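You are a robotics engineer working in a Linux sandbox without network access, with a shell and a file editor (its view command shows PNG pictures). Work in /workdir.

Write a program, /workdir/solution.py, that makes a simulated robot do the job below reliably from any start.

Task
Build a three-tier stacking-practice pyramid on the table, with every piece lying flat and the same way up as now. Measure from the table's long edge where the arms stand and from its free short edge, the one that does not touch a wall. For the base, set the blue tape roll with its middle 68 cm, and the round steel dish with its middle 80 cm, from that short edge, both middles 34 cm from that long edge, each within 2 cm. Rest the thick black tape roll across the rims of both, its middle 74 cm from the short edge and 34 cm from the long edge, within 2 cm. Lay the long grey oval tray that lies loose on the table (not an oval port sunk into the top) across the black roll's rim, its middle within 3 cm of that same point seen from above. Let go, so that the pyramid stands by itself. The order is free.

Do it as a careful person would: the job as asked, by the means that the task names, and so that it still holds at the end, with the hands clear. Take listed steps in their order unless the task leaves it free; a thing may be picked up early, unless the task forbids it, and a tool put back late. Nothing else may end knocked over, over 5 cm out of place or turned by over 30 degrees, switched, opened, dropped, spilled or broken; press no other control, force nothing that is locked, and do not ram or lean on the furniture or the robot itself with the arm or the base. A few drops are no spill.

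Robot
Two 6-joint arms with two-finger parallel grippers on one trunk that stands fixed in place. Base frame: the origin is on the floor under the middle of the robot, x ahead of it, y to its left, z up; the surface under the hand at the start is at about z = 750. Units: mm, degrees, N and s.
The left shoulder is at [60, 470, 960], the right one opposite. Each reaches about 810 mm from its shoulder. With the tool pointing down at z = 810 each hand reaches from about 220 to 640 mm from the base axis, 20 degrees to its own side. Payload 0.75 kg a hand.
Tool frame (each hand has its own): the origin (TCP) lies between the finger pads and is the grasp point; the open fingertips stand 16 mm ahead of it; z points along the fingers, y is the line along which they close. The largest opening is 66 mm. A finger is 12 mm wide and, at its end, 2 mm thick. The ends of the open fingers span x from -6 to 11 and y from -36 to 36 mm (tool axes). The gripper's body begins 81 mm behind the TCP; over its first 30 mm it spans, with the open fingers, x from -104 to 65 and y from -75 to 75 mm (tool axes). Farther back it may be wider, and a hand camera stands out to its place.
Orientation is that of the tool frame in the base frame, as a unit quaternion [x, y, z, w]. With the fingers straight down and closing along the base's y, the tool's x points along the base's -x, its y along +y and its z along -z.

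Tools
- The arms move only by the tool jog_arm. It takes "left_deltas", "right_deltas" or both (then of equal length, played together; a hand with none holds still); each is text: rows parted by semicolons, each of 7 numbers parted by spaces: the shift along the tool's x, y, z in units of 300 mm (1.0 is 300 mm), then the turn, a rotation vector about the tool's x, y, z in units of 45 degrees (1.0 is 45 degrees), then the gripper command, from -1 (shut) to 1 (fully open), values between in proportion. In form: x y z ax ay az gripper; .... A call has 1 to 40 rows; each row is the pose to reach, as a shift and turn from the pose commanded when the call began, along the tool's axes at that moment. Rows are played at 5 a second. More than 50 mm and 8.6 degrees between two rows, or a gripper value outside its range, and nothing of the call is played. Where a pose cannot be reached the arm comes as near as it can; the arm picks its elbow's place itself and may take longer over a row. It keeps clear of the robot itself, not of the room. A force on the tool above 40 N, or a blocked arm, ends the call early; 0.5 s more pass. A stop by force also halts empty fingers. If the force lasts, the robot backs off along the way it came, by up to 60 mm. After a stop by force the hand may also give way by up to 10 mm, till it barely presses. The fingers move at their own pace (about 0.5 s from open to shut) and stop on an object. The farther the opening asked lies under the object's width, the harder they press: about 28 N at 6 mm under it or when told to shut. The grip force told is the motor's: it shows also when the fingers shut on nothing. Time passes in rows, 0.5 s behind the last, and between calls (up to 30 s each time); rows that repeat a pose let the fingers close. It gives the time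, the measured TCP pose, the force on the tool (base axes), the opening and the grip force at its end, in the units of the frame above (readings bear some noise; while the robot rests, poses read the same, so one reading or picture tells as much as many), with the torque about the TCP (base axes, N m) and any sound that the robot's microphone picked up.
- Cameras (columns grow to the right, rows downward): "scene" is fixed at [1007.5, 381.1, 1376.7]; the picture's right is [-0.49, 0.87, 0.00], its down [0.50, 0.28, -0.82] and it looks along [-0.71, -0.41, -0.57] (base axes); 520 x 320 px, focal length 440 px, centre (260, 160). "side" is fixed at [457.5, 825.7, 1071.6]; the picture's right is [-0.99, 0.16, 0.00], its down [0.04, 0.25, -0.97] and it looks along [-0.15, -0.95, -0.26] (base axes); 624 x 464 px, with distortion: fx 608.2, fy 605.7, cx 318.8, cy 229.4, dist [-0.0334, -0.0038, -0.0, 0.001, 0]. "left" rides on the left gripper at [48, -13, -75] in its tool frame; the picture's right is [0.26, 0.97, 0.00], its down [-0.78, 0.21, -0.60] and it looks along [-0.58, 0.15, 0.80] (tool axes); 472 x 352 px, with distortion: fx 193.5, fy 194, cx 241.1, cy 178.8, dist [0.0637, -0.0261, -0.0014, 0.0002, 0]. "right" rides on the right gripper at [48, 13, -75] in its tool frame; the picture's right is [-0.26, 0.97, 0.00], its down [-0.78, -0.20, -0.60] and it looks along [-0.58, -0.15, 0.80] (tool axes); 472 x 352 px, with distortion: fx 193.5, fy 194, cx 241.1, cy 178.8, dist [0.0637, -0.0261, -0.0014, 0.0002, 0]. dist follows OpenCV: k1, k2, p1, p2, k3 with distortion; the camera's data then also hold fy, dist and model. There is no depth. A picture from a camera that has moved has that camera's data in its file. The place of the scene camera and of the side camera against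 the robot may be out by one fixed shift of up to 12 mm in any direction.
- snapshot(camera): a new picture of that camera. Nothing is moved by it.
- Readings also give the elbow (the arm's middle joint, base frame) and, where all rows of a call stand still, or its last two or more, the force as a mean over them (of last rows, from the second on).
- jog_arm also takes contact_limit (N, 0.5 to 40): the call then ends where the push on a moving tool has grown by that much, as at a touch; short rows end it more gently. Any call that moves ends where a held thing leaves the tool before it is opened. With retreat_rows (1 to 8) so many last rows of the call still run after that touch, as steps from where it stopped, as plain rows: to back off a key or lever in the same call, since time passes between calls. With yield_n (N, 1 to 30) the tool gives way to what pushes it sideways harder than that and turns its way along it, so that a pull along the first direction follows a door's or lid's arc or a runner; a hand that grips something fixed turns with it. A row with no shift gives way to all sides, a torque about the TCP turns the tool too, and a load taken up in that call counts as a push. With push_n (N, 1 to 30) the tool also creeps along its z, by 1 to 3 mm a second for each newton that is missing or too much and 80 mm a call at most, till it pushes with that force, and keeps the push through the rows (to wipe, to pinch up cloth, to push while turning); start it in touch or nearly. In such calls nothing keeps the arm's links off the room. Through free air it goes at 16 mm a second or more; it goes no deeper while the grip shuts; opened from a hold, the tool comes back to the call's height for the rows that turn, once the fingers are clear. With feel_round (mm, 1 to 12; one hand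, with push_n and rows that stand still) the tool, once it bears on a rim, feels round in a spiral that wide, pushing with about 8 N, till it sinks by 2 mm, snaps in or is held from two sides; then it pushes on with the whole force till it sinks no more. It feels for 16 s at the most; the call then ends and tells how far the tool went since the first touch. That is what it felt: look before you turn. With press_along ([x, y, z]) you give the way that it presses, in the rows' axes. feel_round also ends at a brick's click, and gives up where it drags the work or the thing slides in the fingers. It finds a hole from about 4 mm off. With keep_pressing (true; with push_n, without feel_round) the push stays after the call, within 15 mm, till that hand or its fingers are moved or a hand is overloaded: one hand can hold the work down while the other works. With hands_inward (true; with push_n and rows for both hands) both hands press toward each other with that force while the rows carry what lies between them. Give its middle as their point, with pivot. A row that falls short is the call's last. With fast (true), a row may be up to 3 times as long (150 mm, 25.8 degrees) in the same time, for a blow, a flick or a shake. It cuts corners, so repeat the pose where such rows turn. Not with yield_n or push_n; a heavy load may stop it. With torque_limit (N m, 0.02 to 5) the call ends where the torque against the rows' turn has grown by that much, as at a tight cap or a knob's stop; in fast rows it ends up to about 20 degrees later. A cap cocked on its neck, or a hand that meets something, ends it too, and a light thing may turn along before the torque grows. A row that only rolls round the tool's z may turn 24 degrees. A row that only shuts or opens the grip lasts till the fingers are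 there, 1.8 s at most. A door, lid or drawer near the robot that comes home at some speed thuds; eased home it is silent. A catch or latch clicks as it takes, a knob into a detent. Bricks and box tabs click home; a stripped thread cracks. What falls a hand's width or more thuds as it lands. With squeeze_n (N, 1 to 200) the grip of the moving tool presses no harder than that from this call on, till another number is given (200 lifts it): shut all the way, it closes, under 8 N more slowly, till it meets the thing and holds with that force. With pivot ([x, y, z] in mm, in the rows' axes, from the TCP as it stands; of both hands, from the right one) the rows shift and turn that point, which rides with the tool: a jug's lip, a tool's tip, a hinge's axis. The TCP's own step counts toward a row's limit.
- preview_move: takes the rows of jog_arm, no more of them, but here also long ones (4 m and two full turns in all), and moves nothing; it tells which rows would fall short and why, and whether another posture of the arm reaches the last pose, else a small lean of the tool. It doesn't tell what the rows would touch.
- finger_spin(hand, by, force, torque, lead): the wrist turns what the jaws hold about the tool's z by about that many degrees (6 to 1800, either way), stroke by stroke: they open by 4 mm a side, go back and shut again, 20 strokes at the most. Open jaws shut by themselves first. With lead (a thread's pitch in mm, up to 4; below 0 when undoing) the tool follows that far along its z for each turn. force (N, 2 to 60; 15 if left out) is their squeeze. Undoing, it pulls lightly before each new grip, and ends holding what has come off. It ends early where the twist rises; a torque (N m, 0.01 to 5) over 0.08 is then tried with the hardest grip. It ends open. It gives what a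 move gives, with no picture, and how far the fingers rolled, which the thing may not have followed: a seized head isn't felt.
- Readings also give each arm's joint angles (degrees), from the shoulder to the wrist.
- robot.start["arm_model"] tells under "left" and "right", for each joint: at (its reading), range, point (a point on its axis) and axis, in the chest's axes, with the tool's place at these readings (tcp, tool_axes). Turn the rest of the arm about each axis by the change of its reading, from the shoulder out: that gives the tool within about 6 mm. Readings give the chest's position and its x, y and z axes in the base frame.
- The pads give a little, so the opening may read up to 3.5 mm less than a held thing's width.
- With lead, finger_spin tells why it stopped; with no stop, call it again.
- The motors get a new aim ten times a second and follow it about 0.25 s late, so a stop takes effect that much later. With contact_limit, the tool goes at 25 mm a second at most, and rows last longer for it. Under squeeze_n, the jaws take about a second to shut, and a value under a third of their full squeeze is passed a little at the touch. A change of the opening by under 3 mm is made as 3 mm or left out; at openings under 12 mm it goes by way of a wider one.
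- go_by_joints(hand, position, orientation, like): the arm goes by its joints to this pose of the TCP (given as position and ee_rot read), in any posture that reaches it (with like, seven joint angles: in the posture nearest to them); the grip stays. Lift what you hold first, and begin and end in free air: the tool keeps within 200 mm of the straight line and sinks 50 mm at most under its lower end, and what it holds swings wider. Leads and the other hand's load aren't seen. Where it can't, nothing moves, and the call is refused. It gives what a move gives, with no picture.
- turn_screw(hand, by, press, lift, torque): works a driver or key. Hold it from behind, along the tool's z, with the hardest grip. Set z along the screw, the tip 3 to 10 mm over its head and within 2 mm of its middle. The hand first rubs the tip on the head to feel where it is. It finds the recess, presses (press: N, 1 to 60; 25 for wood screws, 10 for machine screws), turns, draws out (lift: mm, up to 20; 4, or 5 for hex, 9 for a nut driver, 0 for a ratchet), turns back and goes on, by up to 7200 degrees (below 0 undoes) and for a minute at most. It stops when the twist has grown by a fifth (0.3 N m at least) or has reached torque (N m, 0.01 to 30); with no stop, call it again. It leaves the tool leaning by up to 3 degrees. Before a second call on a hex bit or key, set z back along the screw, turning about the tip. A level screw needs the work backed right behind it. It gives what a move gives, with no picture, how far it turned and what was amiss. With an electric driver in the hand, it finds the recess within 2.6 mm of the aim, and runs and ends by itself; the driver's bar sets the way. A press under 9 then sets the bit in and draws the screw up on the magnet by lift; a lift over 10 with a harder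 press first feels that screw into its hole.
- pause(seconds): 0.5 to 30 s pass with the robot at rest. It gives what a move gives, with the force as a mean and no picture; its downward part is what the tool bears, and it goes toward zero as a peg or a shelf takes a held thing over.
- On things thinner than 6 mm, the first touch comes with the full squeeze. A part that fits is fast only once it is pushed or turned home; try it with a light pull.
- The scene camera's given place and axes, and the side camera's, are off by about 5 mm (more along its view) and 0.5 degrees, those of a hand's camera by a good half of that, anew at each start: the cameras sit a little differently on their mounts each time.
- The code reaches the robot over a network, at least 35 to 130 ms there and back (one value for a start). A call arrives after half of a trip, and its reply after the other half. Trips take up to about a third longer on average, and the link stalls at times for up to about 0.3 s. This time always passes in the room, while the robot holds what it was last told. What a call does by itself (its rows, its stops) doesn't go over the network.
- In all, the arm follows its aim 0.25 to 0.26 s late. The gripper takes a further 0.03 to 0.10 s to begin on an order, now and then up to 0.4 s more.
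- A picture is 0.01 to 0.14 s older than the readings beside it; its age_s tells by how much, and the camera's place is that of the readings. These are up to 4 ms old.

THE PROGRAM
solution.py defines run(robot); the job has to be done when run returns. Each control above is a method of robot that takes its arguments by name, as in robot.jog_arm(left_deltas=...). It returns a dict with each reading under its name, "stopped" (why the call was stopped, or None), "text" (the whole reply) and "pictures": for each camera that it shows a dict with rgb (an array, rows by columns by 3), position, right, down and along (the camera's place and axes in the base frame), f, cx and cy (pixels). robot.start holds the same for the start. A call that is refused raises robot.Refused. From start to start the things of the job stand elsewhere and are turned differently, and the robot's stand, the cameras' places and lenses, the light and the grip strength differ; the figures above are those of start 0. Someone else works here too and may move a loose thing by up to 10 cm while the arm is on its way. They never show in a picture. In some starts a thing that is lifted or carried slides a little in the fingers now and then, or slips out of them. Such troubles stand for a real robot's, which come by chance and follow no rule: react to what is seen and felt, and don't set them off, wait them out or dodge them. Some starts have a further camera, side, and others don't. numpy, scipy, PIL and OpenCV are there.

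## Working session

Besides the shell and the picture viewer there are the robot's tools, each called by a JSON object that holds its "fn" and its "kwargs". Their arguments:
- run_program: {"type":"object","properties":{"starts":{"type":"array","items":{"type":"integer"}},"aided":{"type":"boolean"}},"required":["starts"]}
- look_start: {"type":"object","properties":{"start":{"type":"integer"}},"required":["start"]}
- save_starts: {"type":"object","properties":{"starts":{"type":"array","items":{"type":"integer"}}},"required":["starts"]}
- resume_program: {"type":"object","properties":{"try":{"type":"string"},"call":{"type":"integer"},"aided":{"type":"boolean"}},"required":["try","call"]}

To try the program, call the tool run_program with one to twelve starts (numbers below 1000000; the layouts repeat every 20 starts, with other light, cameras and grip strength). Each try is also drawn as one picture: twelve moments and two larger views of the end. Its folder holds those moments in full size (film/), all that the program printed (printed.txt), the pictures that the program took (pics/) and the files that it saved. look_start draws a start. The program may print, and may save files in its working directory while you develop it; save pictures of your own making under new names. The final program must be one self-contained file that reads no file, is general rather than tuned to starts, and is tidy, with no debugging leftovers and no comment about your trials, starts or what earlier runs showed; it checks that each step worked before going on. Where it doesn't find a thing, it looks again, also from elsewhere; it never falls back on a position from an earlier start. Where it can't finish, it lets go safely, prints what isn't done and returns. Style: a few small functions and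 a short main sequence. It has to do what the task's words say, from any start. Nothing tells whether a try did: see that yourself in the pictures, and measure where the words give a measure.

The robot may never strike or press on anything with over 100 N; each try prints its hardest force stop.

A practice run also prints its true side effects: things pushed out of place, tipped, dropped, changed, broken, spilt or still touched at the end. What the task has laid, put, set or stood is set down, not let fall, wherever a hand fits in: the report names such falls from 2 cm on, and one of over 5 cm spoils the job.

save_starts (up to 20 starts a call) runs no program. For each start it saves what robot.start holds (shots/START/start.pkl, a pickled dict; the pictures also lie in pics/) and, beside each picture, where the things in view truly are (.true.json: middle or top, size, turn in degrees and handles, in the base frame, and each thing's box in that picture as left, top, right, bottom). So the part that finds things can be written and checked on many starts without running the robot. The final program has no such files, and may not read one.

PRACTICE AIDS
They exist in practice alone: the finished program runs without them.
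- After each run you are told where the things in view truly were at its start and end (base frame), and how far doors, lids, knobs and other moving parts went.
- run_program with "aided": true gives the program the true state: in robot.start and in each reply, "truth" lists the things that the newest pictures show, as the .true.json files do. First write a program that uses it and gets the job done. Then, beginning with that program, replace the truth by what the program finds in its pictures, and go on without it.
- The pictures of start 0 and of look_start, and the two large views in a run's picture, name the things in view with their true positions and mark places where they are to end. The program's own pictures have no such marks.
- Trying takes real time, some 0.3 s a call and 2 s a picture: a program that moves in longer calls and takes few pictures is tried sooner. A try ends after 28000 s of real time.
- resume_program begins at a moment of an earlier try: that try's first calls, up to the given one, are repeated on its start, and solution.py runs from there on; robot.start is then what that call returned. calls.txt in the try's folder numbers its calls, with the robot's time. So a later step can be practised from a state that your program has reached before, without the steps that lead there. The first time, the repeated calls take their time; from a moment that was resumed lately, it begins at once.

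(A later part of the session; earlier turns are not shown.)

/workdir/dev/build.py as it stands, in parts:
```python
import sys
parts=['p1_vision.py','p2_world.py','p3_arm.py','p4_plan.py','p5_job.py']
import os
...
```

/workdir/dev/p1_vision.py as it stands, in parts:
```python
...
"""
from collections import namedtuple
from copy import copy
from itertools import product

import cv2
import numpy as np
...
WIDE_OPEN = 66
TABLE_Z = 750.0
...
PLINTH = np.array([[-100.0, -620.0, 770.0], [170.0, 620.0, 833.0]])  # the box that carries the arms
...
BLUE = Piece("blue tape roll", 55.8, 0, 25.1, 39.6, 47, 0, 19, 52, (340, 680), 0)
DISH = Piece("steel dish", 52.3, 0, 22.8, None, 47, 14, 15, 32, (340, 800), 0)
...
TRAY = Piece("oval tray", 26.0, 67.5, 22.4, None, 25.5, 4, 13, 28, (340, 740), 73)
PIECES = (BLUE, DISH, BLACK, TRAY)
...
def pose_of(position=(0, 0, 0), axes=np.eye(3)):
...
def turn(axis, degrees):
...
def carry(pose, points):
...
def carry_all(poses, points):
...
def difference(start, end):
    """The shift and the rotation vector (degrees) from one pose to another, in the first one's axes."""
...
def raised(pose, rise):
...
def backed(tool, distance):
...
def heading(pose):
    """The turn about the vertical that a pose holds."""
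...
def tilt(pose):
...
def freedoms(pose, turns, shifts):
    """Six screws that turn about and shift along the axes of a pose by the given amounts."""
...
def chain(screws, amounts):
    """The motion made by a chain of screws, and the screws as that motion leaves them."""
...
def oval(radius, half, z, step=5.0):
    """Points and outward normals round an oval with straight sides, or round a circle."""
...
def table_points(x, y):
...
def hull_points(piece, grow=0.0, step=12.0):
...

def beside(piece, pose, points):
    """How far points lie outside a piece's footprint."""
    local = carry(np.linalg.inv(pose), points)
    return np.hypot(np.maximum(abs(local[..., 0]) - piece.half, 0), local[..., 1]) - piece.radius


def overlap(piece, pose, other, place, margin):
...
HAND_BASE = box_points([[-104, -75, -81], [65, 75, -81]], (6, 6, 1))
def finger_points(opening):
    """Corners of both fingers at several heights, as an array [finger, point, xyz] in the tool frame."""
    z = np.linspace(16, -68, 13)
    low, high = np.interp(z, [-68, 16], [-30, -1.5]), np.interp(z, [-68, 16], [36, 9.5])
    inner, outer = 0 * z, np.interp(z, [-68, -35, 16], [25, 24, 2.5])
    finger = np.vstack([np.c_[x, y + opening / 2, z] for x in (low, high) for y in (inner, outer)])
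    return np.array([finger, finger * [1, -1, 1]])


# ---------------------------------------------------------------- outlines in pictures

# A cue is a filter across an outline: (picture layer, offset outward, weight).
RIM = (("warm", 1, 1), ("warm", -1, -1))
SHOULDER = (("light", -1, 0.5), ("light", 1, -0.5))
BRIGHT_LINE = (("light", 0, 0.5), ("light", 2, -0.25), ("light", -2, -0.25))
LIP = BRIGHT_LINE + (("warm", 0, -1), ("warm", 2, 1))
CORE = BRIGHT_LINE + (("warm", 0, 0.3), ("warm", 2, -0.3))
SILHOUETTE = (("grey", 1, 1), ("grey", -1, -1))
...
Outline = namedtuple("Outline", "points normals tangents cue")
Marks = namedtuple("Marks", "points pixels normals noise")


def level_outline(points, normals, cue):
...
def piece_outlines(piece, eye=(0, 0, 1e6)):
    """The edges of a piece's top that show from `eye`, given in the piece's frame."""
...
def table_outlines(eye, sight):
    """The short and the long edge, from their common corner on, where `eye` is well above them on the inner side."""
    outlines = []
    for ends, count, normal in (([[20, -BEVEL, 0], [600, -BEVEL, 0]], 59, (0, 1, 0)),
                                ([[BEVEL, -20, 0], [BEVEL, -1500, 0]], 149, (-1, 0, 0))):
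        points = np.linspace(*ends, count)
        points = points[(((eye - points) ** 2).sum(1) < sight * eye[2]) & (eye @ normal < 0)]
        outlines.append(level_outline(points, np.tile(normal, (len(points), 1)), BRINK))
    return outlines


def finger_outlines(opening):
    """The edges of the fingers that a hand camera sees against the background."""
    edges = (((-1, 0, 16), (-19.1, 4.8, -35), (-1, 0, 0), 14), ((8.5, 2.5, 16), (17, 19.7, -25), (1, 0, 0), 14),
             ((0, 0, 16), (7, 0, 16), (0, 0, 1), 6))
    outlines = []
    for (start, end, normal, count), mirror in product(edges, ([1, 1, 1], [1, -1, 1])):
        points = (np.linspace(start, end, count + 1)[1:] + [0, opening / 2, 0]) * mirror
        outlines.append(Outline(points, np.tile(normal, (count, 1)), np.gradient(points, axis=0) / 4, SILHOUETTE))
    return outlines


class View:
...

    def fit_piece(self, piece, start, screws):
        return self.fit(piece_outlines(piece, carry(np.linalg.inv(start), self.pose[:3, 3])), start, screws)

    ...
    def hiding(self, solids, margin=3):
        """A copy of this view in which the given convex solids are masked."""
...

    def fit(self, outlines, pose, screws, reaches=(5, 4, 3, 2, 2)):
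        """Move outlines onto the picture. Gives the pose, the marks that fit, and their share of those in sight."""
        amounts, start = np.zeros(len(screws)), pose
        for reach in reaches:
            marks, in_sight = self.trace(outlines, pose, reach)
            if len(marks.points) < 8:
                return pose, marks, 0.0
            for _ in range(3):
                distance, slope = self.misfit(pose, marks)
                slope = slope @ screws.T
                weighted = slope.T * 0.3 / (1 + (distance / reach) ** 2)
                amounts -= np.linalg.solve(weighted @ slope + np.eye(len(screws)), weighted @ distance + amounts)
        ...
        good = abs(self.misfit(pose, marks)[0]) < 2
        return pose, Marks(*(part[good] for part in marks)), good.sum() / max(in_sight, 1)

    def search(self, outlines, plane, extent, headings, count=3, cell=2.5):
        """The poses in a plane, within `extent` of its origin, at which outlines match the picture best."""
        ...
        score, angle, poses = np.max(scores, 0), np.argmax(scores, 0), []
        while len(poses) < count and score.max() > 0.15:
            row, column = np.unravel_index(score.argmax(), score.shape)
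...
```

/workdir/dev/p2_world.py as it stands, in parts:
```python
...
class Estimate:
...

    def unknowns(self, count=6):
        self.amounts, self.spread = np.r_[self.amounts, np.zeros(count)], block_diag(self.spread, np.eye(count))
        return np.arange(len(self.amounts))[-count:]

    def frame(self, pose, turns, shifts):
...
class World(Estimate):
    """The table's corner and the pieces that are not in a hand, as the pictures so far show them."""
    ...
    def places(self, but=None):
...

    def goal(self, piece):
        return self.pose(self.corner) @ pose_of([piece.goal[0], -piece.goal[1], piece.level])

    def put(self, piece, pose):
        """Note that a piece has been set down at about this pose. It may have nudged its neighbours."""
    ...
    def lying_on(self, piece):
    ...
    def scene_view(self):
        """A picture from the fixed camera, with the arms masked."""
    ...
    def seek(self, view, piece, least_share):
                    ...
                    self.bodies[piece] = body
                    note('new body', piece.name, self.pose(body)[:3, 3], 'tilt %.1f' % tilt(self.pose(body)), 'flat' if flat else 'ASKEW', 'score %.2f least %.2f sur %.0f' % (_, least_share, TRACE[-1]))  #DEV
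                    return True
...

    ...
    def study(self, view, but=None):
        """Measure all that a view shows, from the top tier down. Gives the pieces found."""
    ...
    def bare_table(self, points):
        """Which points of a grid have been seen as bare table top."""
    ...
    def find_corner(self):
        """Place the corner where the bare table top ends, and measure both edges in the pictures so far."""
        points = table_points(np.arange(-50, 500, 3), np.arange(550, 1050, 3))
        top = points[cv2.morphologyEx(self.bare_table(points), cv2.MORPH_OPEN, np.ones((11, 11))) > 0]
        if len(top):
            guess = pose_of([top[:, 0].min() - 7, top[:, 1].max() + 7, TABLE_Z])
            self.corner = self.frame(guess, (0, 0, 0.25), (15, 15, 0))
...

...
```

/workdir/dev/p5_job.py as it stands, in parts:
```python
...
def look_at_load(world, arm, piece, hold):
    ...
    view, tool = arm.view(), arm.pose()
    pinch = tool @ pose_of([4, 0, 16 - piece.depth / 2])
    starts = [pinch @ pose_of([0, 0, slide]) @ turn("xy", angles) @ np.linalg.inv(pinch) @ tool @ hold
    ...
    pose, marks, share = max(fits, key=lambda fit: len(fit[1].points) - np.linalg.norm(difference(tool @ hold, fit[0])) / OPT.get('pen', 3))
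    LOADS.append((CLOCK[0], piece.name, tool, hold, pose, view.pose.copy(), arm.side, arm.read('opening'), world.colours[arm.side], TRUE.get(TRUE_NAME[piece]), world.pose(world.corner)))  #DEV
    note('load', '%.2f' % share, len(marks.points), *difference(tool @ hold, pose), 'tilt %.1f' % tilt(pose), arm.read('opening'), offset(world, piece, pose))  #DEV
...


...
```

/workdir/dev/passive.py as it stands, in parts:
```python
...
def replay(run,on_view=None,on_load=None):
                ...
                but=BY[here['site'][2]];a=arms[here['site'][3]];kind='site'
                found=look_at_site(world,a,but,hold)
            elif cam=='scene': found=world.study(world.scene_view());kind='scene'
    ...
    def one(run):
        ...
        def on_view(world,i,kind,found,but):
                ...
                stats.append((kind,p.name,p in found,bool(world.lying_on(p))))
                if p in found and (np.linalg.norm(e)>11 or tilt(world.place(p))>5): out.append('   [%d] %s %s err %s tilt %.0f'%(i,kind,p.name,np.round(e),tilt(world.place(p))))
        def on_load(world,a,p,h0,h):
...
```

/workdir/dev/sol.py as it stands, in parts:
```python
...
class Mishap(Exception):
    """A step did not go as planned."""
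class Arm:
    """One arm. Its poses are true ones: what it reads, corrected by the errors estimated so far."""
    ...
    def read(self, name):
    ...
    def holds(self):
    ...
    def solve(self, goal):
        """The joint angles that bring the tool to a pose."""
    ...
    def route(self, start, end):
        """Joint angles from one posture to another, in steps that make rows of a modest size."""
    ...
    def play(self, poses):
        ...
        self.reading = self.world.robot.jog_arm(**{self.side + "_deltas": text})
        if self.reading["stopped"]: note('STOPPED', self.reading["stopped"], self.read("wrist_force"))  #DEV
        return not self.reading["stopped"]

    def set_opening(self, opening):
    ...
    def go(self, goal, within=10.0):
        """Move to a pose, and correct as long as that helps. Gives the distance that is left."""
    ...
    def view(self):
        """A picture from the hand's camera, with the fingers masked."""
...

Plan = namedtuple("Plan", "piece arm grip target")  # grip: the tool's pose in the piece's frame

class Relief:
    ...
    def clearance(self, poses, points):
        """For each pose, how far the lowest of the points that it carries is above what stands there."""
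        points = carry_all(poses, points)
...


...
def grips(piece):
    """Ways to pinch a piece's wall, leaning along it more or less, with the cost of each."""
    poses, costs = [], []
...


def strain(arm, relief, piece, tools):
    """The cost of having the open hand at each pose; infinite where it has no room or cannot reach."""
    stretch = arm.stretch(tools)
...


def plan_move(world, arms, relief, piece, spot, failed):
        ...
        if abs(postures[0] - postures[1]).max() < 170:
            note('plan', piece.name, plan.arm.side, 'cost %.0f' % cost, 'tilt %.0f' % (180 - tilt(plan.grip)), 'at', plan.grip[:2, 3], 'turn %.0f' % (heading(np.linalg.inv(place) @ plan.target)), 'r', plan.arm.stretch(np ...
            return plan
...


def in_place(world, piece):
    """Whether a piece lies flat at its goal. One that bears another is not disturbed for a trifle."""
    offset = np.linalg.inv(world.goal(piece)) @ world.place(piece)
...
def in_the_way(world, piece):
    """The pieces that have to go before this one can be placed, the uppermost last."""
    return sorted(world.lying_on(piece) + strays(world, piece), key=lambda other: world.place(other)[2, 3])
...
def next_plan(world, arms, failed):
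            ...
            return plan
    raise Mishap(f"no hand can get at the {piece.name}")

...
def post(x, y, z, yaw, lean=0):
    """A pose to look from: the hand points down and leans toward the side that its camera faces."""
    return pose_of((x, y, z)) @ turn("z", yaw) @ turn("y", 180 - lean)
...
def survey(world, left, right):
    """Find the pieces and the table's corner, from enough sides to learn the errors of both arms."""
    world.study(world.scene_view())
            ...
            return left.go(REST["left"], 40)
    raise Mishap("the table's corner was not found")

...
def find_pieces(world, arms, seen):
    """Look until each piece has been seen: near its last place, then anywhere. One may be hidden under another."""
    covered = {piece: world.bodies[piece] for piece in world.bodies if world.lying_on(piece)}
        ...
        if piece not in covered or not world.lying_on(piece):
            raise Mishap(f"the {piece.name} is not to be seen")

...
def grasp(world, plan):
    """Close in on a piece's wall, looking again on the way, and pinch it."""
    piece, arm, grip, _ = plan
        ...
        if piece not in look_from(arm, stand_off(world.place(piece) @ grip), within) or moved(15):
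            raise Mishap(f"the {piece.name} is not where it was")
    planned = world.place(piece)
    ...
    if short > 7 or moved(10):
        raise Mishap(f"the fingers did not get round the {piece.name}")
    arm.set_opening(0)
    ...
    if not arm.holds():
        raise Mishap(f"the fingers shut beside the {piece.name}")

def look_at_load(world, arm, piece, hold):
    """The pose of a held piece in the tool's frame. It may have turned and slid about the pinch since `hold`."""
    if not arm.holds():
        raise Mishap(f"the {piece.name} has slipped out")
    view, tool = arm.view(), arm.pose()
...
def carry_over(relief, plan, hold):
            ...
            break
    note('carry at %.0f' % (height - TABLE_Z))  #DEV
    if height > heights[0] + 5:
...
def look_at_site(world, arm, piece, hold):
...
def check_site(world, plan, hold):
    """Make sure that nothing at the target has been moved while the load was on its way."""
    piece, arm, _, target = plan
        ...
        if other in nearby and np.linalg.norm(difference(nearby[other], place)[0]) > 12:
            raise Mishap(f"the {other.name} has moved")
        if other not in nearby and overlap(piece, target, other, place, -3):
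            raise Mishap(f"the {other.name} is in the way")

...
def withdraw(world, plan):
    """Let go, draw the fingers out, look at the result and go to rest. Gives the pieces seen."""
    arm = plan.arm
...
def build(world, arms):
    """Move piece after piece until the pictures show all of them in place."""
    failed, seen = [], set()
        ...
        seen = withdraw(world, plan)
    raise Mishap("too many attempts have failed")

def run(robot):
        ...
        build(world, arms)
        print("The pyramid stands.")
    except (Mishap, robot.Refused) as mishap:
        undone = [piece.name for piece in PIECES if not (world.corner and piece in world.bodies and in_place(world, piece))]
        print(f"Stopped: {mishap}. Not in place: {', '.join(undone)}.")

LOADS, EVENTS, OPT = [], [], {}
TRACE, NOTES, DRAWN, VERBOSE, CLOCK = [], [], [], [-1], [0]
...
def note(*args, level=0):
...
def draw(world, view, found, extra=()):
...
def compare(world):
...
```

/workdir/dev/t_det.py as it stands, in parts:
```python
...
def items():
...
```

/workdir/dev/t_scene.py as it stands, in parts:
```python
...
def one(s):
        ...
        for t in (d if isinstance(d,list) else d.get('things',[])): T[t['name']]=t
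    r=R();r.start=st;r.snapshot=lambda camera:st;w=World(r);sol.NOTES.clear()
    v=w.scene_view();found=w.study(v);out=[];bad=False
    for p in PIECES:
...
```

```bash
cd /workdir/dev && python - <<'EOF'
s=open('p1_vision.py').read()
s=s.replace('''    def fit(self, outlines, pose, screws, reaches=(5, 4, 3, 2, 2)):''','''    def fit(self, outlines, start, screws, reaches=(5, 4, 3, 2, 2), guess=0):''')
s=s.replace('''        amounts, start = np.zeros(len(screws)), pose
''','''        amounts = np.zeros(len(screws)) + guess
        pose = chain(screws, amounts)[0] @ start
''')
s=s.replace('''    def fit_piece(self, piece, start, screws):
        return self.fit(piece_outlines(piece, carry(np.linalg.inv(start), self.pose[:3, 3])), start, screws)''','''    def fit_piece(self, piece, start, screws, guess=0):
        outlines = piece_outlines(piece, carry(np.linalg.inv(start), self.pose[:3, 3]))
        return self.fit(outlines, start, screws, guess=guess)''')
open('p1_vision.py','w').write(s)
s=open('p5_job.py').read()
a=s.index('    pinch = tool @');b=s.index('    LOADS.append')
s=s[:a]+'''    screws = freedoms(tool @ pose_of([4, 0, 16 - piece.depth / 2]), OPT.get('t', (6, 5, 2)), OPT.get('s', (1.5, 1, 3.5)))
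    fits = [view.fit_piece(piece, tool @ hold, screws, (droop, swing, 0, 0, 0, slide))
            for droop, swing, slide in product((0, -1, 1, -2, 2), (0, -1.4, 1.4), (0, 1.7))]
    pose, marks, share = max(fits, key=lambda fit: fit[2] + OPT.get('n', 0.1) * np.log(1 + len(fit[1].points))
                             - np.linalg.norm(difference(tool @ hold, fit[0])) / OPT.get('pen', 100))
'''+s[b:]
open('p5_job.py','w').write(s)
EOF
python build.py lib; export OMP_NUM_THREADS=1; K=5 python t_load.py '006_*'; K=5 O="dict(pen=200)" python t_load.py '006_*';  K=5 O="dict(t=(5,4,1.5),s=(1.5,.7,2.5))" python t_load.py '006_*'
```

```text
1065 lines
blue tape roll 16 xy [1.6 3.  3.5] z [-2.4 -2.  -0.5 -0.3 -0.2]
steel dish 26 xy [1.6 3.7 4.3] z [-5.  -3.2 -1.   1.6  4.7]
black tape roll 21 xy [2.2 3.8 4.8] z [-4.7 -3.9 -0.8  0.6  1.7]
oval tray 28 xy [2.7 4.3 5. ] z [-5.4 -4.4 -2.1  2.1  4.7]
start12 210 black tape roll err [-2.4 -4.1 -4.6] prior [ 0.6 -2.5 -4.1] tilt 9 true 2 [210] load 0.80 32 [-6.2 -0.2 -0.5] [-1.1  6.6 -2.7] tilt 8.6 19.0 d[ 0 -7 -5]
start14 69 steel dish err [ 0.4  4.3 -5. ] prior [5.7 7.5 6.1] tilt 11 true 12 [69] load 1.00 51 [ -4.5  -5.8 -11. ] [-10.3  -1.4   3.6] tilt 11.0 2.0 d[-3  3 -5]
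start13 124 oval tray err [ 4.5 -1.1 -4.3] prior [ 4.6 -1.4 -1.3] tilt 3 true 3 [124] load 0.95 41 [-0.1 -0.7 -3. ] [-2.4 -1.1 -0.7] tilt 2.5 1.5 d[ 1 -4 -4]
_start8 80 steel dish err [-2.8 -2.4  4.7] prior [-3.  -2.6 10.6] tilt 4 true 1 [80] load 0.98 45 [-0.7 -0.3 -5.8] [-1.8  4.1  0. ] tilt 3.7 2.1 d[-2 -4  5]
start13 126 oval tray err [ 4.7 -1.4 -3.4] prior [ 4.7 -1.  -3.3] tilt 3 true 3 [126] load 0.98 42 [ 0.4  0.1 -0.1] [-0.2 -0.4 -0.5] tilt 2.9 1.5 d[ 1 -4 -3]
blue tape roll 16 xy [1.6 3.  3.5] z [-2.4 -2.  -0.5 -0.3 -0.2]
steel dish 26 xy [1.6 3.9 4.3] z [-5.  -3.2 -1.   1.4  4.7]
black tape roll 21 xy [2.2 3.8 4.8] z [-4.7 -3.9 -0.8  0.6  1.7]
oval tray 28 xy [2.7 4.  4.9] z [-5.4 -4.4 -2.2  2.1  4.7]
start12 210 black tape roll err [-2.4 -4.1 -4.6] prior [ 0.6 -2.5 -4.1] tilt 9 true 2 [210] load 0.80 32 [-6.2 -0.2 -0.5] [-1.1  6.6 -2.7] tilt 8.6 19.0 d[ 0 -7 -5]
start14 69 steel dish err [ 0.4  4.3 -5. ] prior [5.7 7.5 6.1] tilt 11 true 12 [69] load 1.00 51 [ -4.5  -5.8 -11. ] [-10.3  -1.4   3.6] tilt 11.0 2.0 d[-3  3 -5]
start13 124 oval tray err [ 4.5 -1.1 -4.3] prior [ 4.6 -1.4 -1.3] tilt 3 true 3 [124] load 0.95 41 [-0.1 -0.7 -3. ] [-2.4 -1.1 -0.7] tilt 2.5 1.5 d[ 1 -4 -4]
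start14 73 steel dish err [ 0.8  4.  -4.7] prior [ 1.   4.4 -3.8] tilt 4 true 1 [73] load 0.94 49 [-0.6 -0.  -0.9] [2.2 2.5 0.3] tilt 3.6 2.0 d[-3  3 -5]
_start8 80 steel dish err [-2.8 -2.4  4.7] prior [-3.  -2.6 10.6] tilt 4 true 1 [80] load 0.98 45 [-0.7 -0.3 -5.8] [-1.8  4.1  0. ] tilt 3.7 2.1 d[-2 -4  5]
blue tape roll 16 xy [1.7 3.  3.5] z [-2.7 -1.9 -0.5 -0.3  0.1]
steel dish 26 xy [1.5 4.4 5.4] z [-5.3 -2.7 -1.1  2.8  5.7]
black tape roll 21 xy [2.1 3.6 4.6] z [-5.  -4.2 -0.8  0.8  2. ]
oval tray 28 xy [2.6 4.  5.1] z [-5.7 -4.1 -1.6  2.4  5.2]
start14 69 steel dish err [-0.1  5.4 -5.3] prior [5.8 7.5 6.2] tilt 12 true 12 [69] load 0.89 47 [ -5.2  -5.  -11.3] [-11.2  -1.7   3.4] tilt 11.9 2.0 d[-4  4 -5]
start10 70 steel dish err [-3.8  3.2  5.7] prior [-2.9  2.   6.1] tilt 13 true 10 [70] load 1.00 55 [-1.7  0.1 -0.4] [-0.1  0.6  0.9] tilt 12.7 2.2 d[-4  1  6]
start14 73 steel dish err [ 0.4  5.2 -4.6] prior [ 0.8  5.6 -3.9] tilt 3 true 1 [73] load 0.90 45 [-0.7 -0.1 -0.7] [1.9 1.9 0.7] tilt 3.2 2.0 d[-3  4 -5]
start12 210 black tape roll err [-3.  -3.4 -5. ] prior [ 0.5 -2.4 -4.4] tilt 9 true 2 [210] load 0.82 32 [-6.3  0.8 -0.6] [-0.3  6.6 -2.5] tilt 8.8 19.0 d[ 0 -6 -5]
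_start8 80 steel dish err [-3.  -2.4  5.2] prior [-2.8 -2.1 10.2] tilt 4 true 1 [80] load 0.98 44 [-1.1 -0.8 -5. ] [-2.4  4.3  0.2] tilt 3.9 2.1 d[-2 -4  5]
```

```bash
cd /workdir/dev && sed -i "s/OPT.get('t', (6, 5, 2))/(6, 5, 2)/; s/OPT.get('s', (1.5, 1, 3.5))/(1.5, 1, 3.5)/; s/OPT.get('n', 0.1)/0.1/; s/OPT.get('pen', 100)/150/" p5_job.py && grep -h -B7 "STOPPED" ../runs/00[456]*/notes.txt | cut -c1-170 | head -90; grep -c . ../runs/00[456]*/printed.txt; cat ../runs/00[456]*/printed.txt | grep Trying | sort | uniq -c
```

```text
[57]   go right [ 507.2 -167.9  773.5] err [-0.1 -1.4 -1.1] 0.3 F [-13.8, -9.1, 4.3] r497
[58] at grasp [-0.1 -2.   0.2] [ 0.  -0.2  0.3]
[59] shut 3.5 [-0.3 -0.1 -0.1] [-0.3 -0.4 -0.1] [-13.3, -8.2, 3.9]
[60]   go right [ 507.4 -168.1  815.6] err [ -5.7  -3.1 -24.3] 2.5 F [-1.5, -1.6, -8.8] r498
[61]   go right [ 507.4 -168.1  815.6] err [0.1 1.6 3.4] 0.2 F [10.1, 6.4, -7.3] r498
[62] load 1.00 58 [-0.6 -3.  -9.8] [-7.   3.4 -0. ] tilt 7.7 2.0 d[-2 -1 -3]
[62] carry at 51
[63] STOPPED stopped in row 2 (right hand): the held thing left the tool; the commanded pose is now the measured one [5.7, 3.3, 0.8]
--
[28] plan blue tape roll left cost 12 tilt 0 at [-45.4  12.9] turn -15 r [364.9 540.2] to [492.9  74.4 750. ]
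[29]   go left [296.9 192.3 930. ] err [ 3.7 -1.  14.9] 2.4 F [2.1, -1.3, 7.6] r402
[30]   go left [296.9 192.3 930. ] err [-1.4 -1.4 -0.3] 0.5 F [1.5, -3.4, 7.0] r402
[32]   go left [297.4 192.3 819.1] err [ 0.4 -0.8 -0.2] 0.3 F [1.8, -4.0, 7.0] r369
[35]   go left [297.4 192.3 772. ] err [0.5 0.1 1.6] 0.1 F [1.1, -1.0, 6.3] r365
[36] at grasp True [ 0.   0.  -1.7] [-0.2  0.1 -0.2]
[37] shut 17.4 [ 0.2 -0.3 -1. ] [-0.1  0.1 -0.2] [0.2, 0.3, 7.3]
[38] STOPPED stopped in row 3 (left hand): the held thing left the tool; the commanded pose is now the measured one [-0.2, 0.4, 0.0]
--
[80] plan steel dish right cost 5 tilt 14 at [-19.3 -45.3] turn 0 r [333.8 516.4] to [493.1 -45.4 750. ]
[81]   go right [ 341.  -275.4  930. ] err [-1.7 -2.1  5.6] 0.7 F [1.0, -0.7, 7.3] r343
[83]   go right [ 353.2 -251.5  816. ] err [1.4 1.1 0.3] 0.3 F [1.3, 0.8, 6.8] r328
[86]   go right [ 358.  -242.7  774.1] err [-4.7 -4.  -2.3] 0.7 F [-7.9, -6.7, 6.5] r333
[87]   go right [ 358.  -242.7  774.1] err [0.9 1.3 0.3] 0.4 F [-8.1, -6.6, 4.8] r333
[88] at grasp True [-0.2  0.7 -0.9] [-0.2 -0.2 -0.3]
[89] shut 4.8 [-1.1  2.7 -1.1] [-0.3 -0.3 -0.1] [-8.7, -6.9, 5.1]
[90] STOPPED stopped in row 3 (right hand): the held thing left the tool; the commanded pose is now the measured one [-1.6, 0.0, 0.2]
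--
[129] at grasp True [-0.8  0.   2.2] [-0.1  0.1  0.1]
[130] shut 19.4 [-0.9 -1.   1.9] [0.1 0.1 0. ] [-4.8, 13.2, 3.9]
[131]   go left [290.5  35.3 825.8] err [ -2.7   7.7 -24.7] 2.7 F [-0.9, 2.4, -12.7] r454
[132]   go left [290.5  35.3 825.8] err [0.7 0.1 0.8] 0.3 F [0.8, -2.9, -11.6] r454
[133] load 0.89 34 [ 8.7 -0.7 -0.4] [-0.5 -7.6  3.6] tilt 7.3 19.2 d[ 3 -4  0]
[133] carry at 60
[134]   go left [291.3  35.1 844.4] err [ 0.   0.6 -0.3] 0.2 F [0.8, 3.1, -13.1] r457
[135] STOPPED stopped in row 8 (left hand): the held thing left the tool; the commanded pose is now the measured one [-2.4, 3.1, -1.3]
../runs/004_start0/printed.txt:74
../runs/005_start1/printed.txt:4
../runs/005_start2/printed.txt:3
../runs/005_start3/printed.txt:3
../runs/005_start4/printed.txt:3
../runs/005_start5/printed.txt:3
../runs/005_start6/printed.txt:3
../runs/006_start10/printed.txt:3
../runs/006_start11/printed.txt:3
../runs/006_start12/printed.txt:6
../runs/006_start13/printed.txt:3
../runs/006_start14/printed.txt:2
../runs/006_start7/printed.txt:3
../runs/006_start8/printed.txt:3
../runs/006_start9/printed.txt:2
      5 Trying again: the black tape roll did not come up in the fingers.
      1 Trying again: the black tape roll has moved.
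      5 Trying again: the blue tape roll is not where it was.
      1 Trying again: the left arm was stopped: stopped in row 3 (left hand): the held thing left the tool; the commanded pose is now the measured one.
      1 Trying again: the left arm was stopped: stopped in row 8 (left hand): the held thing left the tool; the commanded pose is now the measured one.
      2 Trying again: the oval tray is not where it was.
      1 Trying again: the right arm was stopped: stopped in row 2 (right hand): the held thing left the tool; the commanded pose is now the measured one.
      1 Trying again: the right arm was stopped: stopped in row 3 (right hand): the held thing left the tool; the commanded pose is now the measured one.
      1 Trying again: the right hand cannot reach its aim.
      3 Trying again: the steel dish is not where it was.
```

```bash
cd /workdir/dev && cp p4_plan.py p4_old.txt && cp p5_job.py p5_old.txt && cat > p4_plan.py <<'EOF'


# ---------------------------------------------------------------- planning

# The grip is the tool's pose in the piece's frame; the spot is the piece's next pose in the corner's frame.
Plan = namedtuple("Plan", "piece arm grip spot")


class Relief:
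    """A map of the heights of all that a hand has to keep clear of, with a piece that it takes from `place`."""

    CELL, CLUTTER = 4, 45
    GRID = table_points(np.arange(0, 900, CELL), np.arange(-700, 700, CELL))

    def __init__(self, world, piece, place):
        free = world.bare_table(self.GRID) | (beside(piece, place, self.GRID) < 15)
        heights = TABLE_Z + self.CLUTTER * (1.0 - cv2.morphologyEx(free, cv2.MORPH_CLOSE, np.ones((3, 3))))
        heights[self.GRID[..., 0] < PLINTH[1, 0]] = PLINTH[1, 2] + 5
        for other, pose in sorted(world.places(piece).items(), key=lambda item: top(*item)):
            heights[beside(other, pose, self.GRID) < 2] = top(other, pose)
        self.heights = cv2.dilate(heights, np.ones((3, 3)))

    def clearance(self, poses, points):
        """For each pose, how far the lowest of the points that it carries is above what stands there."""
        points = carry_all(poses, points)
        cells = np.int32(np.round((points[..., 1::-1] - self.GRID[0, 0, 1::-1]) / self.CELL))
        rows, columns = np.moveaxis(np.clip(cells, 0, np.subtract(self.heights.shape, 1)), -1, 0)
        return (points[..., 2] - self.heights[rows, columns]).min(1)


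def overhead(tool):
    """The pose, back along the fingers, from which a hand closes in and to which it withdraws."""
    return backed(tool, max(40, (tool[2, 3] - TABLE_Z - 180) / tool[2, 2]))


def grips(piece):
    """Ways to pinch a piece's wall, leaning along it more or less, with the cost of each."""
    poses, costs = [], []
    wall = zip(*oval(piece.wall, piece.half, piece.height - piece.depth / 2, 11))
    for (point, normal), side, lean in product(wall, (0, 180), (0, 10, 20, 30, 40)):
        off_centre = abs(point[0]) if piece.half else 0
        if off_centre < 40:
            pinch = pose_of(point) @ turn("z", np.degrees(np.arctan2(-normal[0], normal[1]))) @ turn("x", -piece.flare)
            poses.append(pinch @ turn("z", side) @ turn("y", 180 - lean) @ pose_of(-pinch_point(piece)))
            costs.append(lean + lean ** 2 / 100 + off_centre)
    return np.array(poses), np.array(costs)


def strain(arm, relief, piece, tools):
    """The cost of having the open hand at each pose; infinite where it has no room or cannot reach."""
    stretch = arm.stretch(tools)
    outward = tools[:, :2, 3] - arm.shoulder[:2]
    facing = -(tools[:, :2, 0] * outward).sum(1) / np.linalg.norm(outward, axis=1)
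    cost = (np.maximum(stretch - 500, 0) / 15) ** 2 + 3 * (1 - facing)
    cost[(stretch > arm.REACH - 10) | (facing < -0.85)] = np.inf
    for spare, price in ((0, np.inf), (20, 15)):
        open_to = np.isfinite(cost)
        cost[open_to] += np.where(relief.clearance(tools[open_to], hand_points(piece.opening + spare)) < 1, price, 0)
    return cost


def feasible(arm, grip, ends):
    """Whether an arm reaches both ends of a move and the poses above them, without a half turn of a joint."""
    height = max(end[2, 3] for end in ends) + 60
    try:
        postures = [arm.solve(tool) for end in ends
                    for tool in (end @ grip, overhead(end @ grip), raised(end, height - end[2, 3]) @ grip)]
    except Mishap:
        return False
    return np.ptp(postures, axis=0).max() < 170


def plan_move(world, relief, piece, goal, tried):
    """The easiest way to bring a piece to a goal with one hand, or None. Grips that were tried count as harder."""
    place, (poses, costs), options = world.place(piece), grips(piece), []
    for plan in tried:
        costs += 20 * (plan.piece is piece) * (np.linalg.norm(poses[:, :3, 3] - plan.grip[:3, 3], axis=1) < 20)
    for arm in world.arms:
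        taking = costs + strain(arm, relief, piece, place @ poses)
        usable = np.isfinite(taking)
        for angle in range(-135, 136, 15) if usable.any() else ():
            target = goal @ turn("z", heading(place) + angle)
            total = taking[usable] + strain(arm, relief, piece, target @ poses[usable]) + abs(angle) / 20
            options += [(cost, arm, grip, target) for cost, grip in zip(total, poses[usable]) if cost < np.inf]
    for _, arm, grip, target in sorted(options, key=lambda option: option[0])[:60]:
        if feasible(arm, grip, (place, target)):
            note('plan', piece.name, arm.side, 'cost %.0f' % _, 'tilt %.0f' % (180 - tilt(grip)), 'at', grip[:2, 3], 'turn %.0f' % (heading(np.linalg.inv(place) @ target)), 'r', arm.stretch(np.array([place, target]) @ grip), 'to', target[:3, 3])  #DEV
            return Plan(piece, arm, grip, world.as_spot(target))
    return None


def in_place(world, piece):
    """Whether a piece lies flat at its goal. One that bears another is not disturbed for a trifle."""
    if piece not in world.bodies or not world.corner:
        return False
    offset = np.linalg.inv(world.goal(piece)) @ world.place(piece)
    leeway = 14 if piece is TRAY or world.lying_on(piece) else 9
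    return np.hypot(*offset[:2, 3]) < leeway and abs(offset[2, 3]) < 9 and tilt(offset) < 7


def in_the_way(world, piece):
    """The pieces that have to go before this one can be placed, the uppermost last."""
    strays = [other for other, place in world.places(piece).items()
              if not in_place(world, other) and overlap(piece, world.goal(piece), other, place, 8)]
    return sorted(world.lying_on(piece) + strays, key=lambda other: world.place(other)[2, 3])


def spare_places(world, relief, piece):
    """Free places on the table, clear of the pyramid's site, those in easy reach of both arms first."""
    points = table_points(np.arange(240, 500, 20), np.arange(-300, 301, 20)).reshape(-1, 3)
    poses = np.array([pose_of(point) for point in sorted(points, key=lambda p: np.hypot(p[0] - 250, 2 * p[1]))])
    room = piece.radius + piece.half + 12
    free = relief.clearance(poses, np.vstack([oval(radius, 0, 1, 10)[0] for radius in np.linspace(10, room, 5)])) > 0
    for base in (BLUE, DISH):
        free &= beside(base, world.goal(base), poses[:, :3, 3]) > room + 15
    return poses[free][:12]


def next_plan(world, tried):
    """The next move: a piece to its goal, or else to a spare place, to clear the way or to change hands."""
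    wrong = [piece for piece in PIECES if not in_place(world, piece)]
    piece = min(wrong, key=lambda piece: (piece.level, len(in_the_way(world, piece))))
    goals = [world.goal(piece)]
    if in_the_way(world, piece):
        piece, goals = in_the_way(world, piece)[-1], []
    while world.lying_on(piece):
        piece = world.lying_on(piece)[0]
    relief = Relief(world, piece, world.place(piece))
    for goal in [*goals, *spare_places(world, relief, piece)]:
        plan = plan_move(world, relief, piece, goal, tried)
        if plan:
            return plan
    del world.bodies[piece]
    raise Mishap(f"no hand can get at the {piece.name}")
EOF
cat > p5_job.py <<'EOF'


# ---------------------------------------------------------------- the job

def post(x, y, z, yaw, lean=0):
    """A pose to look from: the hand points down and leans toward the side that its camera faces."""
    return pose_of((x, y, z)) @ turn("z", yaw) @ turn("y", 180 - lean)


REST = {"left": post(340, 390, 1070, -80, 10), "right": post(340, -390, 1070, 80, 10)}
SITE_POSTS = {side: [post(320, 160 * sign, 1040, 0, -10), post(380, 120 * sign, 1020, -90 * sign),
                     post(400, 160 * sign, 1020, -10 * sign, 10)] for side, sign in (("left", 1), ("right", -1))}
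CORNER_POSTS = [post(350, 400, 1080, 0, -10), post(330, 560, 1050, 70, 10),
                post(310, 640, 1050, 130, 15), post(280, 660, 950, 130, 22)]


def look_from(arm, pose, within=40):
    arm.go(pose, within)
    return arm.world.study(arm.view())


def look_round(arm, outward=0):
    """Look at the table from a hand's posts, ending at rest. Gives the pieces seen."""
    shift = pose_of([0, outward * np.sign(arm.shoulder[1]), 0])
    return set().union(*(look_from(arm, pose) for pose in (*shift @ SITE_POSTS[arm.side], REST[arm.side])))


def survey(world):
    """Find the pieces and the table's corner, from enough sides to learn the errors of both arms."""
    left, right = world.arms
    world.study(world.scene_view())
    look_round(right)
    look_round(left)
    for shift in ((0, 0, 0), (-50, -40, 0), (60, 50, 0)):
        for pose in CORNER_POSTS:
            look_from(left, pose_of(shift) @ pose)
        if world.find_corner():
            left.go(REST["left"], 40)
            return
    raise Mishap("the table's corner was not found")


def find_pieces(world, seen):
    """Look until each piece has been seen: near its last place, then anywhere. One may be hidden under another."""
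    covered = {piece: world.bodies[piece] for piece in world.bodies if world.lying_on(piece)}
    for outward in (0, 40, 220):
        for arm in (None, *world.arms):
            seen = seen | (look_round(arm, outward) if arm else world.study(world.scene_view()))
            if len(seen) == len(PIECES):
                return
        note('missing', [piece.name for piece in set(PIECES) - seen])  #DEV
        world.bodies = {piece: world.bodies[piece] for piece in seen}
    world.bodies = {**covered, **world.bodies}
    for piece in set(PIECES) - seen:
        if piece not in covered or not world.lying_on(piece):
            raise Mishap(f"the {piece.name} is not to be seen")


def grasp(world, plan):
    """Close in on a piece's wall, looking again on the way, and pinch it."""
    piece, arm, grip, _ = plan
    planned = world.place(piece)

    def moved(limit):
        return (np.linalg.norm(difference(planned, world.place(piece)), axis=1) > (limit, 10)).any()

    for stand_off, within in ((overhead, 15), (lambda tool: backed(tool, piece.depth + 28), 8)):
        if piece not in look_from(arm, stand_off(world.place(piece) @ grip), within) or moved(15):
            raise Mishap(f"the {piece.name} is not where it was")
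    planned = world.place(piece)
    arm.set_opening(piece.opening)
    short = arm.go(planned @ grip, 2.5)
    world.study(arm.view())
    note('at grasp', *difference(world.place(piece) @ grip, arm.pose()))  #DEV
    if short > 7 or moved(10):
        raise Mishap(f"the fingers did not get round the {piece.name}")
    arm.set_opening(0)
    note('shut', arm.read('opening'), *difference(world.place(piece) @ grip, arm.pose()), arm.read('wrist_force'))  #DEV
    if not arm.holds():
        raise Mishap(f"the fingers shut beside the {piece.name}")


def look_at_load(world, arm, piece, hold):
    """The pose of a held piece in the tool's frame. It may have turned and slid about the pinch since `hold`."""
    if not arm.holds():
        raise Mishap(f"the {piece.name} has slipped out")
    view, tool = arm.view(), arm.pose()
    screws = freedoms(tool @ pose_of(pinch_point(piece)), (6, 5, 2), (1.5, 1, 3.5))

    def merit(fit):
        return fit.share + np.log1p(len(fit.marks.points)) / 10 - np.linalg.norm(difference(tool @ hold, fit.pose)) / 150

    best = max((view.fit_piece(piece, tool @ hold, screws, (droop, swing, 0, 0, 0, slide))
                for droop, swing, slide in product((0, -1, 1, -2, 2), (0, -1.4, 1.4), (0, 1.7))), key=merit)
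    pose, marks, share = best  #DEV
    note('load', '%.2f' % share, len(marks.points), *difference(tool @ hold, pose), 'tilt %.1f' % tilt(pose), arm.read('opening'), offset(world, piece, pose))  #DEV
    if best.share > 0.55 and len(best.marks.points) > 14:
        hold = np.linalg.inv(tool) @ best.pose
    EVENTS.append((CLOCK[0], 'load', piece.name, arm.side, hold))  #DEV
    world.study(view.hiding([carry(tool @ hold, hull_points(piece, 4))]), but=piece)
    DRAWN.pop(); draw(world, view, (), [(piece, arm.pose() @ np.linalg.inv(tool) @ pose, (255, 255, 0))])  #DEV
    return hold


def carry_over(relief, arm, piece, hold, target):
    """Bring the load above its target, and keep it as low as the things on the way allow."""
    points = np.vstack([carry(hold, hull_points(piece, 12)), hand_points(20)])
    for height in count((arm.pose() @ hold)[2, 3], 8):
        start, end = (raised(pose, height - pose[2, 3]) @ np.linalg.inv(hold) for pose in (arm.pose() @ hold, target))
        way = np.array([arm.pose(joints) for joints in arm.route(arm.solve(start), arm.solve(end))])
        free = np.argmin([*relief.clearance(way, points) > 26, False])
        if free == len(way) or free > 6:
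            note('carry at %.0f' % (height - TABLE_Z), free, len(way))  #DEV
            if start[2, 3] > arm.pose()[2, 3] + 5:
                arm.go(start, 8)
            arm.go(end if free == len(way) else way[free - 3], 8)
            if free == len(way):
                return


def check_site(world, arm, piece, hold, target):
    """Make sure that nothing at the target has been moved while the load was on its way."""
    nearby = {other: place for other, place in world.places().items() if overlap(piece, target, other, place, 0)}
    EVENTS.append((CLOCK[0] + 1, 'site', piece.name, arm.side, hold))  #DEV
    world.study(world.scene_view().hiding([carry(arm.pose() @ hold, hull_points(piece, 4))]), but=piece)
    for other, place in world.places().items():
        if other in nearby and np.linalg.norm(difference(nearby[other], place)[0]) > 12:
            raise Mishap(f"the {other.name} has moved")
        if other not in nearby and overlap(piece, target, other, place, -3):
            raise Mishap(f"the {other.name} is in the way")


def deliver(world, relief, plan, hold):
    """Carry the load to its spot and lower it until it stands."""
    piece, arm, _, spot = plan
    hold = look_at_load(world, arm, piece, hold)
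    carry_over(relief, arm, piece, hold, world.at(spot))
    check_site(world, arm, piece, hold, world.at(spot))
    hold = look_at_load(world, arm, piece, hold)
    arm.go(raised(world.at(spot), -2.5) @ np.linalg.inv(hold), 2.5)
    EVENTS.append((CLOCK[0], 'put', piece.name, arm.side, spot))  #DEV
    world.put(piece, world.at(spot))


def transfer(world, plan):
    """Take a piece and set it down: at its spot or, failing that, where it was or right below the hand."""
    piece, arm, _, _ = plan
    grasp(world, plan)
    origin = world.place(piece)
    hold = np.linalg.inv(arm.pose()) @ origin
    EVENTS.append((CLOCK[0], 'take', piece.name, arm.side, hold))  #DEV
    del world.bodies[piece]
    arm.go(raised(arm.pose(), 42), 8)
    for spot in (plan.spot, world.as_spot(origin)):
        try:
            deliver(world, Relief(world, piece, origin), plan._replace(spot=spot), hold)
            return
        except Mishap as mishap:
            if not arm.holds():
                raise
            print(f"Putting the {piece.name} back: {mishap}.")
    gap = Relief(world, piece, origin).clearance(arm.pose()[None], carry(hold, hull_points(piece)))[0]
    arm.go(raised(arm.pose(), -max(gap, 0)), 4)


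def withdraw(world, plan):
    """Let go, draw the fingers out, look at the result and go to rest. Gives the pieces seen."""
    piece, arm, _, _ = plan
    arm.set_opening(max(arm.opening, piece.opening))
    seen = set()
    for _ in range(3):
        with suppress(Mishap):
            arm.go(backed(arm.pose(), piece.depth + 30), 12)
            break
    arm.opening = WIDE_OPEN
    with suppress(Mishap):
        seen = look_from(arm, overhead(arm.pose()))
    arm.go(REST[arm.side], 40)
    return seen


def build(world):
    """Move piece after piece until the pictures show all of them in place."""
    tried, seen = [], set()
    for _ in range(18):
        find_pieces(world, seen)
        compare(world)  #DEV
        if all(in_place(world, piece) for piece in PIECES):
            return
        plan = None
        try:
            plan = next_plan(world, tried)
            tried.append(plan)
            transfer(world, plan)
        except Mishap as mishap:
            print(f"Looking again: {mishap}.")
        seen = withdraw(world, plan) if plan else set().union(*map(look_round, world.arms))
    raise Mishap("too many attempts have failed")


def run(robot):
    world = World(robot)
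    try:
        survey(world)
        build(world)
        print("The pyramid stands.")
    except (Mishap, robot.Refused) as mishap:
        undone = [piece.name for piece in PIECES if not in_place(world, piece)]
        print(f"Stopped: {mishap}. Not in place: {', '.join(undone)}.")
EOF
python - <<'EOF'
s=open('p1_vision.py').read()
s=s.replace("from collections import namedtuple\nfrom copy import copy\nfrom itertools import product\n","from collections import namedtuple\nfrom contextlib import suppress\nfrom copy import copy\nfrom itertools import count, product\n")
s=s.replace('''def beside(piece, pose, points):''','''def top(piece, pose):
    return carry(pose, hull_points(piece))[:, 2].max()


def beside(piece, pose, points):''')
s=s.replace('''    return np.array([finger, finger * [1, -1, 1]])
''','''    return np.array([finger, finger * [1, -1, 1]])


def hand_points(opening):
    return np.vstack([*finger_points(opening), HAND_BASE])


def pinch_point(piece):
    """Where the pads bear on a piece's wall, in the tool frame."""
    return np.array([4, 0, 16 - piece.depth / 2])
''')
s=s.replace('Marks = namedtuple("Marks", "points pixels normals noise")\n','Marks = namedtuple("Marks", "points pixels normals noise")\nFit = namedtuple("Fit", "pose marks share")\n')
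s=s.replace("return pose, marks, 0.0","return Fit(pose, marks, 0.0)").replace("return pose, Marks(*(part[good] for part in marks)), good.sum() / max(in_sight, 1)","return Fit(pose, Marks(*(part[good] for part in marks)), good.sum() / max(in_sight, 1))")
s=s.replace("for ends, count, normal in","for ends, number, normal in").replace("np.linspace(*ends, count)","np.linspace(*ends, number)")
s=s.replace("for (start, end, normal, count), mirror","for (start, end, normal, number), mirror").replace("np.linspace(start, end, count + 1)","np.linspace(start, end, number + 1)").replace("np.tile(normal, (count, 1))","np.tile(normal, (number, 1))")
s=s.replace("headings, count=3, cell=2.5","headings, number=3, cell=2.5").replace("while len(poses) < count","while len(poses) < number")
open('p1_vision.py','w').write(s)
s=open('p2_world.py').read()
s=s.replace("def unknowns(self, count=6):","def unknowns(self, number=6):").replace("np.zeros(count)], block_diag(self.spread, np.eye(count))","np.zeros(number)], block_diag(self.spread, np.eye(number))").replace("[-count:]","[-number:]")
s=s.replace('''    def goal(self, piece):
        return self.pose(self.corner) @ pose_of([piece.goal[0], -piece.goal[1], piece.level])
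''','''    def at(self, spot):
        return self.pose(self.corner) @ spot

    def as_spot(self, pose):
        return np.linalg.inv(self.pose(self.corner)) @ pose

    def goal(self, piece):
        return self.at(pose_of([piece.goal[0], -piece.goal[1], piece.level]))
''')
s=s.replace('''        top = points[cv2.morphologyEx(self.bare_table(points), cv2.MORPH_OPEN, np.ones((11, 11))) > 0]
        if len(top):
            guess = pose_of([top[:, 0].min() - 7, top[:, 1].max() + 7, TABLE_Z])''','''        bare = points[cv2.morphologyEx(self.bare_table(points), cv2.MORPH_OPEN, np.ones((11, 11))) > 0]
        if len(bare):
            guess = pose_of([bare[:, 0].min() - 7, bare[:, 1].max() + 7, TABLE_Z])''')
open('p2_world.py','w').write(s)
s=open('passive.py').read()
s=s.replace("found=look_at_site(world,a,but,hold)","found=world.study(world.scene_view().hiding([carry(a.pose()@hold,hull_points(but,4))]),but=but)")
open('passive.py','w').write(s)
EOF
python build.py dev; cat t_plan.py
```

```text
1091 lines
from util import *
import sol,sys,time
from sol import *
NAME={BLUE:'masking tape',BLACK:'duct tape',DISH:'steel parts dish',TRAY:'left cable port cover'}
class R: pass
rng=np.random.default_rng(int(sys.argv[1]) if len(sys.argv)>1 else 0)
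for s in range(20):
    S=load(s);T=truth(s);r=R();r.start=S;w=World(r);arms=[Arm(w,h) for h in('left','right')]
    x0,y0=T['left table side']['top'][0]-400,T['left table side']['top'][1]+740
    w.corner=w.frame(pose_of([x0,y0,750]),0,0);b=T['screw practice block']['centre']
    w.bare_table=lambda P:np.uint8((P[...,0]>x0+5)&~((abs(P[...,0]-b[0])<46)&(abs(P[...,1]-b[1])<88)))
    for pc in PIECES:
        t=T[NAME[pc]];w.bodies[pc]=w.frame(pose_of([*t['centre'][:2],750])@turn('z',t['yaw'] if pc.half else 0),0,0)
    if len(sys.argv)>1:
        pc=PIECES[rng.integers(4)]
        for k in range(100):
            P=pose_of([*rng.normal(0,60,2),0])@w.place(pc)@turn('z',rng.normal(0,20));h=carry(P,hull_points(pc))
            if h[:,0].min()>max(175,x0) and not any(overlap(pc,P,o,Q,3) for o,Q in w.places(pc).items()) and w.bare_table(h).all():break
        w.bodies[pc]=w.frame(P,0,0)
    print('==',s,x0,y0)
    t0=time.time()
    for k in range(10):
        if all(in_place(w,p) for p in PIECES):break
        try:p=next_plan(w,arms,[])
        except Mishap as e: print('FAIL',e);break
        w.bodies[p.piece]=w.frame(p.target,0,0)
    print('steps',k,'time %.1f'%(time.time()-t0))
```

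```bash
cd /workdir/dev && python - <<'EOF'
s=open('t_plan.py').read()
s=s.replace(";arms=[Arm(w,h) for h in('left','right')]","").replace("next_plan(w,arms,[])","next_plan(w,[])").replace("w.frame(p.target,0,0)","w.frame(w.at(p.spot),0,0)")
s=s.replace("    print('==',s,x0,y0)\n","    sol.NOTES.clear()\n").replace("print('steps',k,'time %.1f'%(time.time()-t0))","print(s,'steps',k,'time %.1f'%(time.time()-t0),' | '.join(n[9:14]+' '+' '.join(n.split(' at ')[0].split()[-5:]).replace('cost ','c').replace('tilt ','t') for n in sol.NOTES))")
s+='''
for a in w.arms:
    for o in (0,40,220):
        for P in pose_of([0,o*np.sign(a.shoulder[1]),0])@SITE_POSTS[a.side]: print(a.side,o,a.solve(P),a.stretch(P[None]))
for sh in ((0, 0, 0), (-50, -40, 0), (60, 50, 0)):
    for P in CORNER_POSTS: print(w.arms[0].solve(pose_of(sh)@P),w.arms[0].stretch((pose_of(sh)@P)[None]))
print(w.arms[0].limits)
'''
open('t_plan.py','w').write(s)
EOF
export OMP_NUM_THREADS=1; python t_plan.py; (python t_plan.py 1 | grep -v "^left\|^right\|^\[\|^ \[" &  python t_plan.py 2 | grep -v "^left\|^right\|^\[\|^ \[" ; wait)
```

```text
Traceback (most recent call last):
  File "/workdir/dev/t_plan.py", line 2, in <module>
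    import sol,sys,time
  File "/workdir/dev/sol.py", line 945
    free = np.argmin([*relief.clearance(way, points) > 26, False])
                                                     ^
SyntaxError: invalid syntax
Traceback (most recent call last):
  File "/workdir/dev/t_plan.py", line 2, in <module>
    import sol,sys,time
  File "/workdir/dev/sol.py", line 945
    free = np.argmin([*relief.clearance(way, points) > 26, False])
                                                     ^
SyntaxError: invalid syntax
Traceback (most recent call last):
  File "/workdir/dev/t_plan.py", line 2, in <module>
    import sol,sys,time
  File "/workdir/dev/sol.py", line 945
    free = np.argmin([*relief.clearance(way, points) > 26, False])
                                                     ^
SyntaxError: invalid syntax
```

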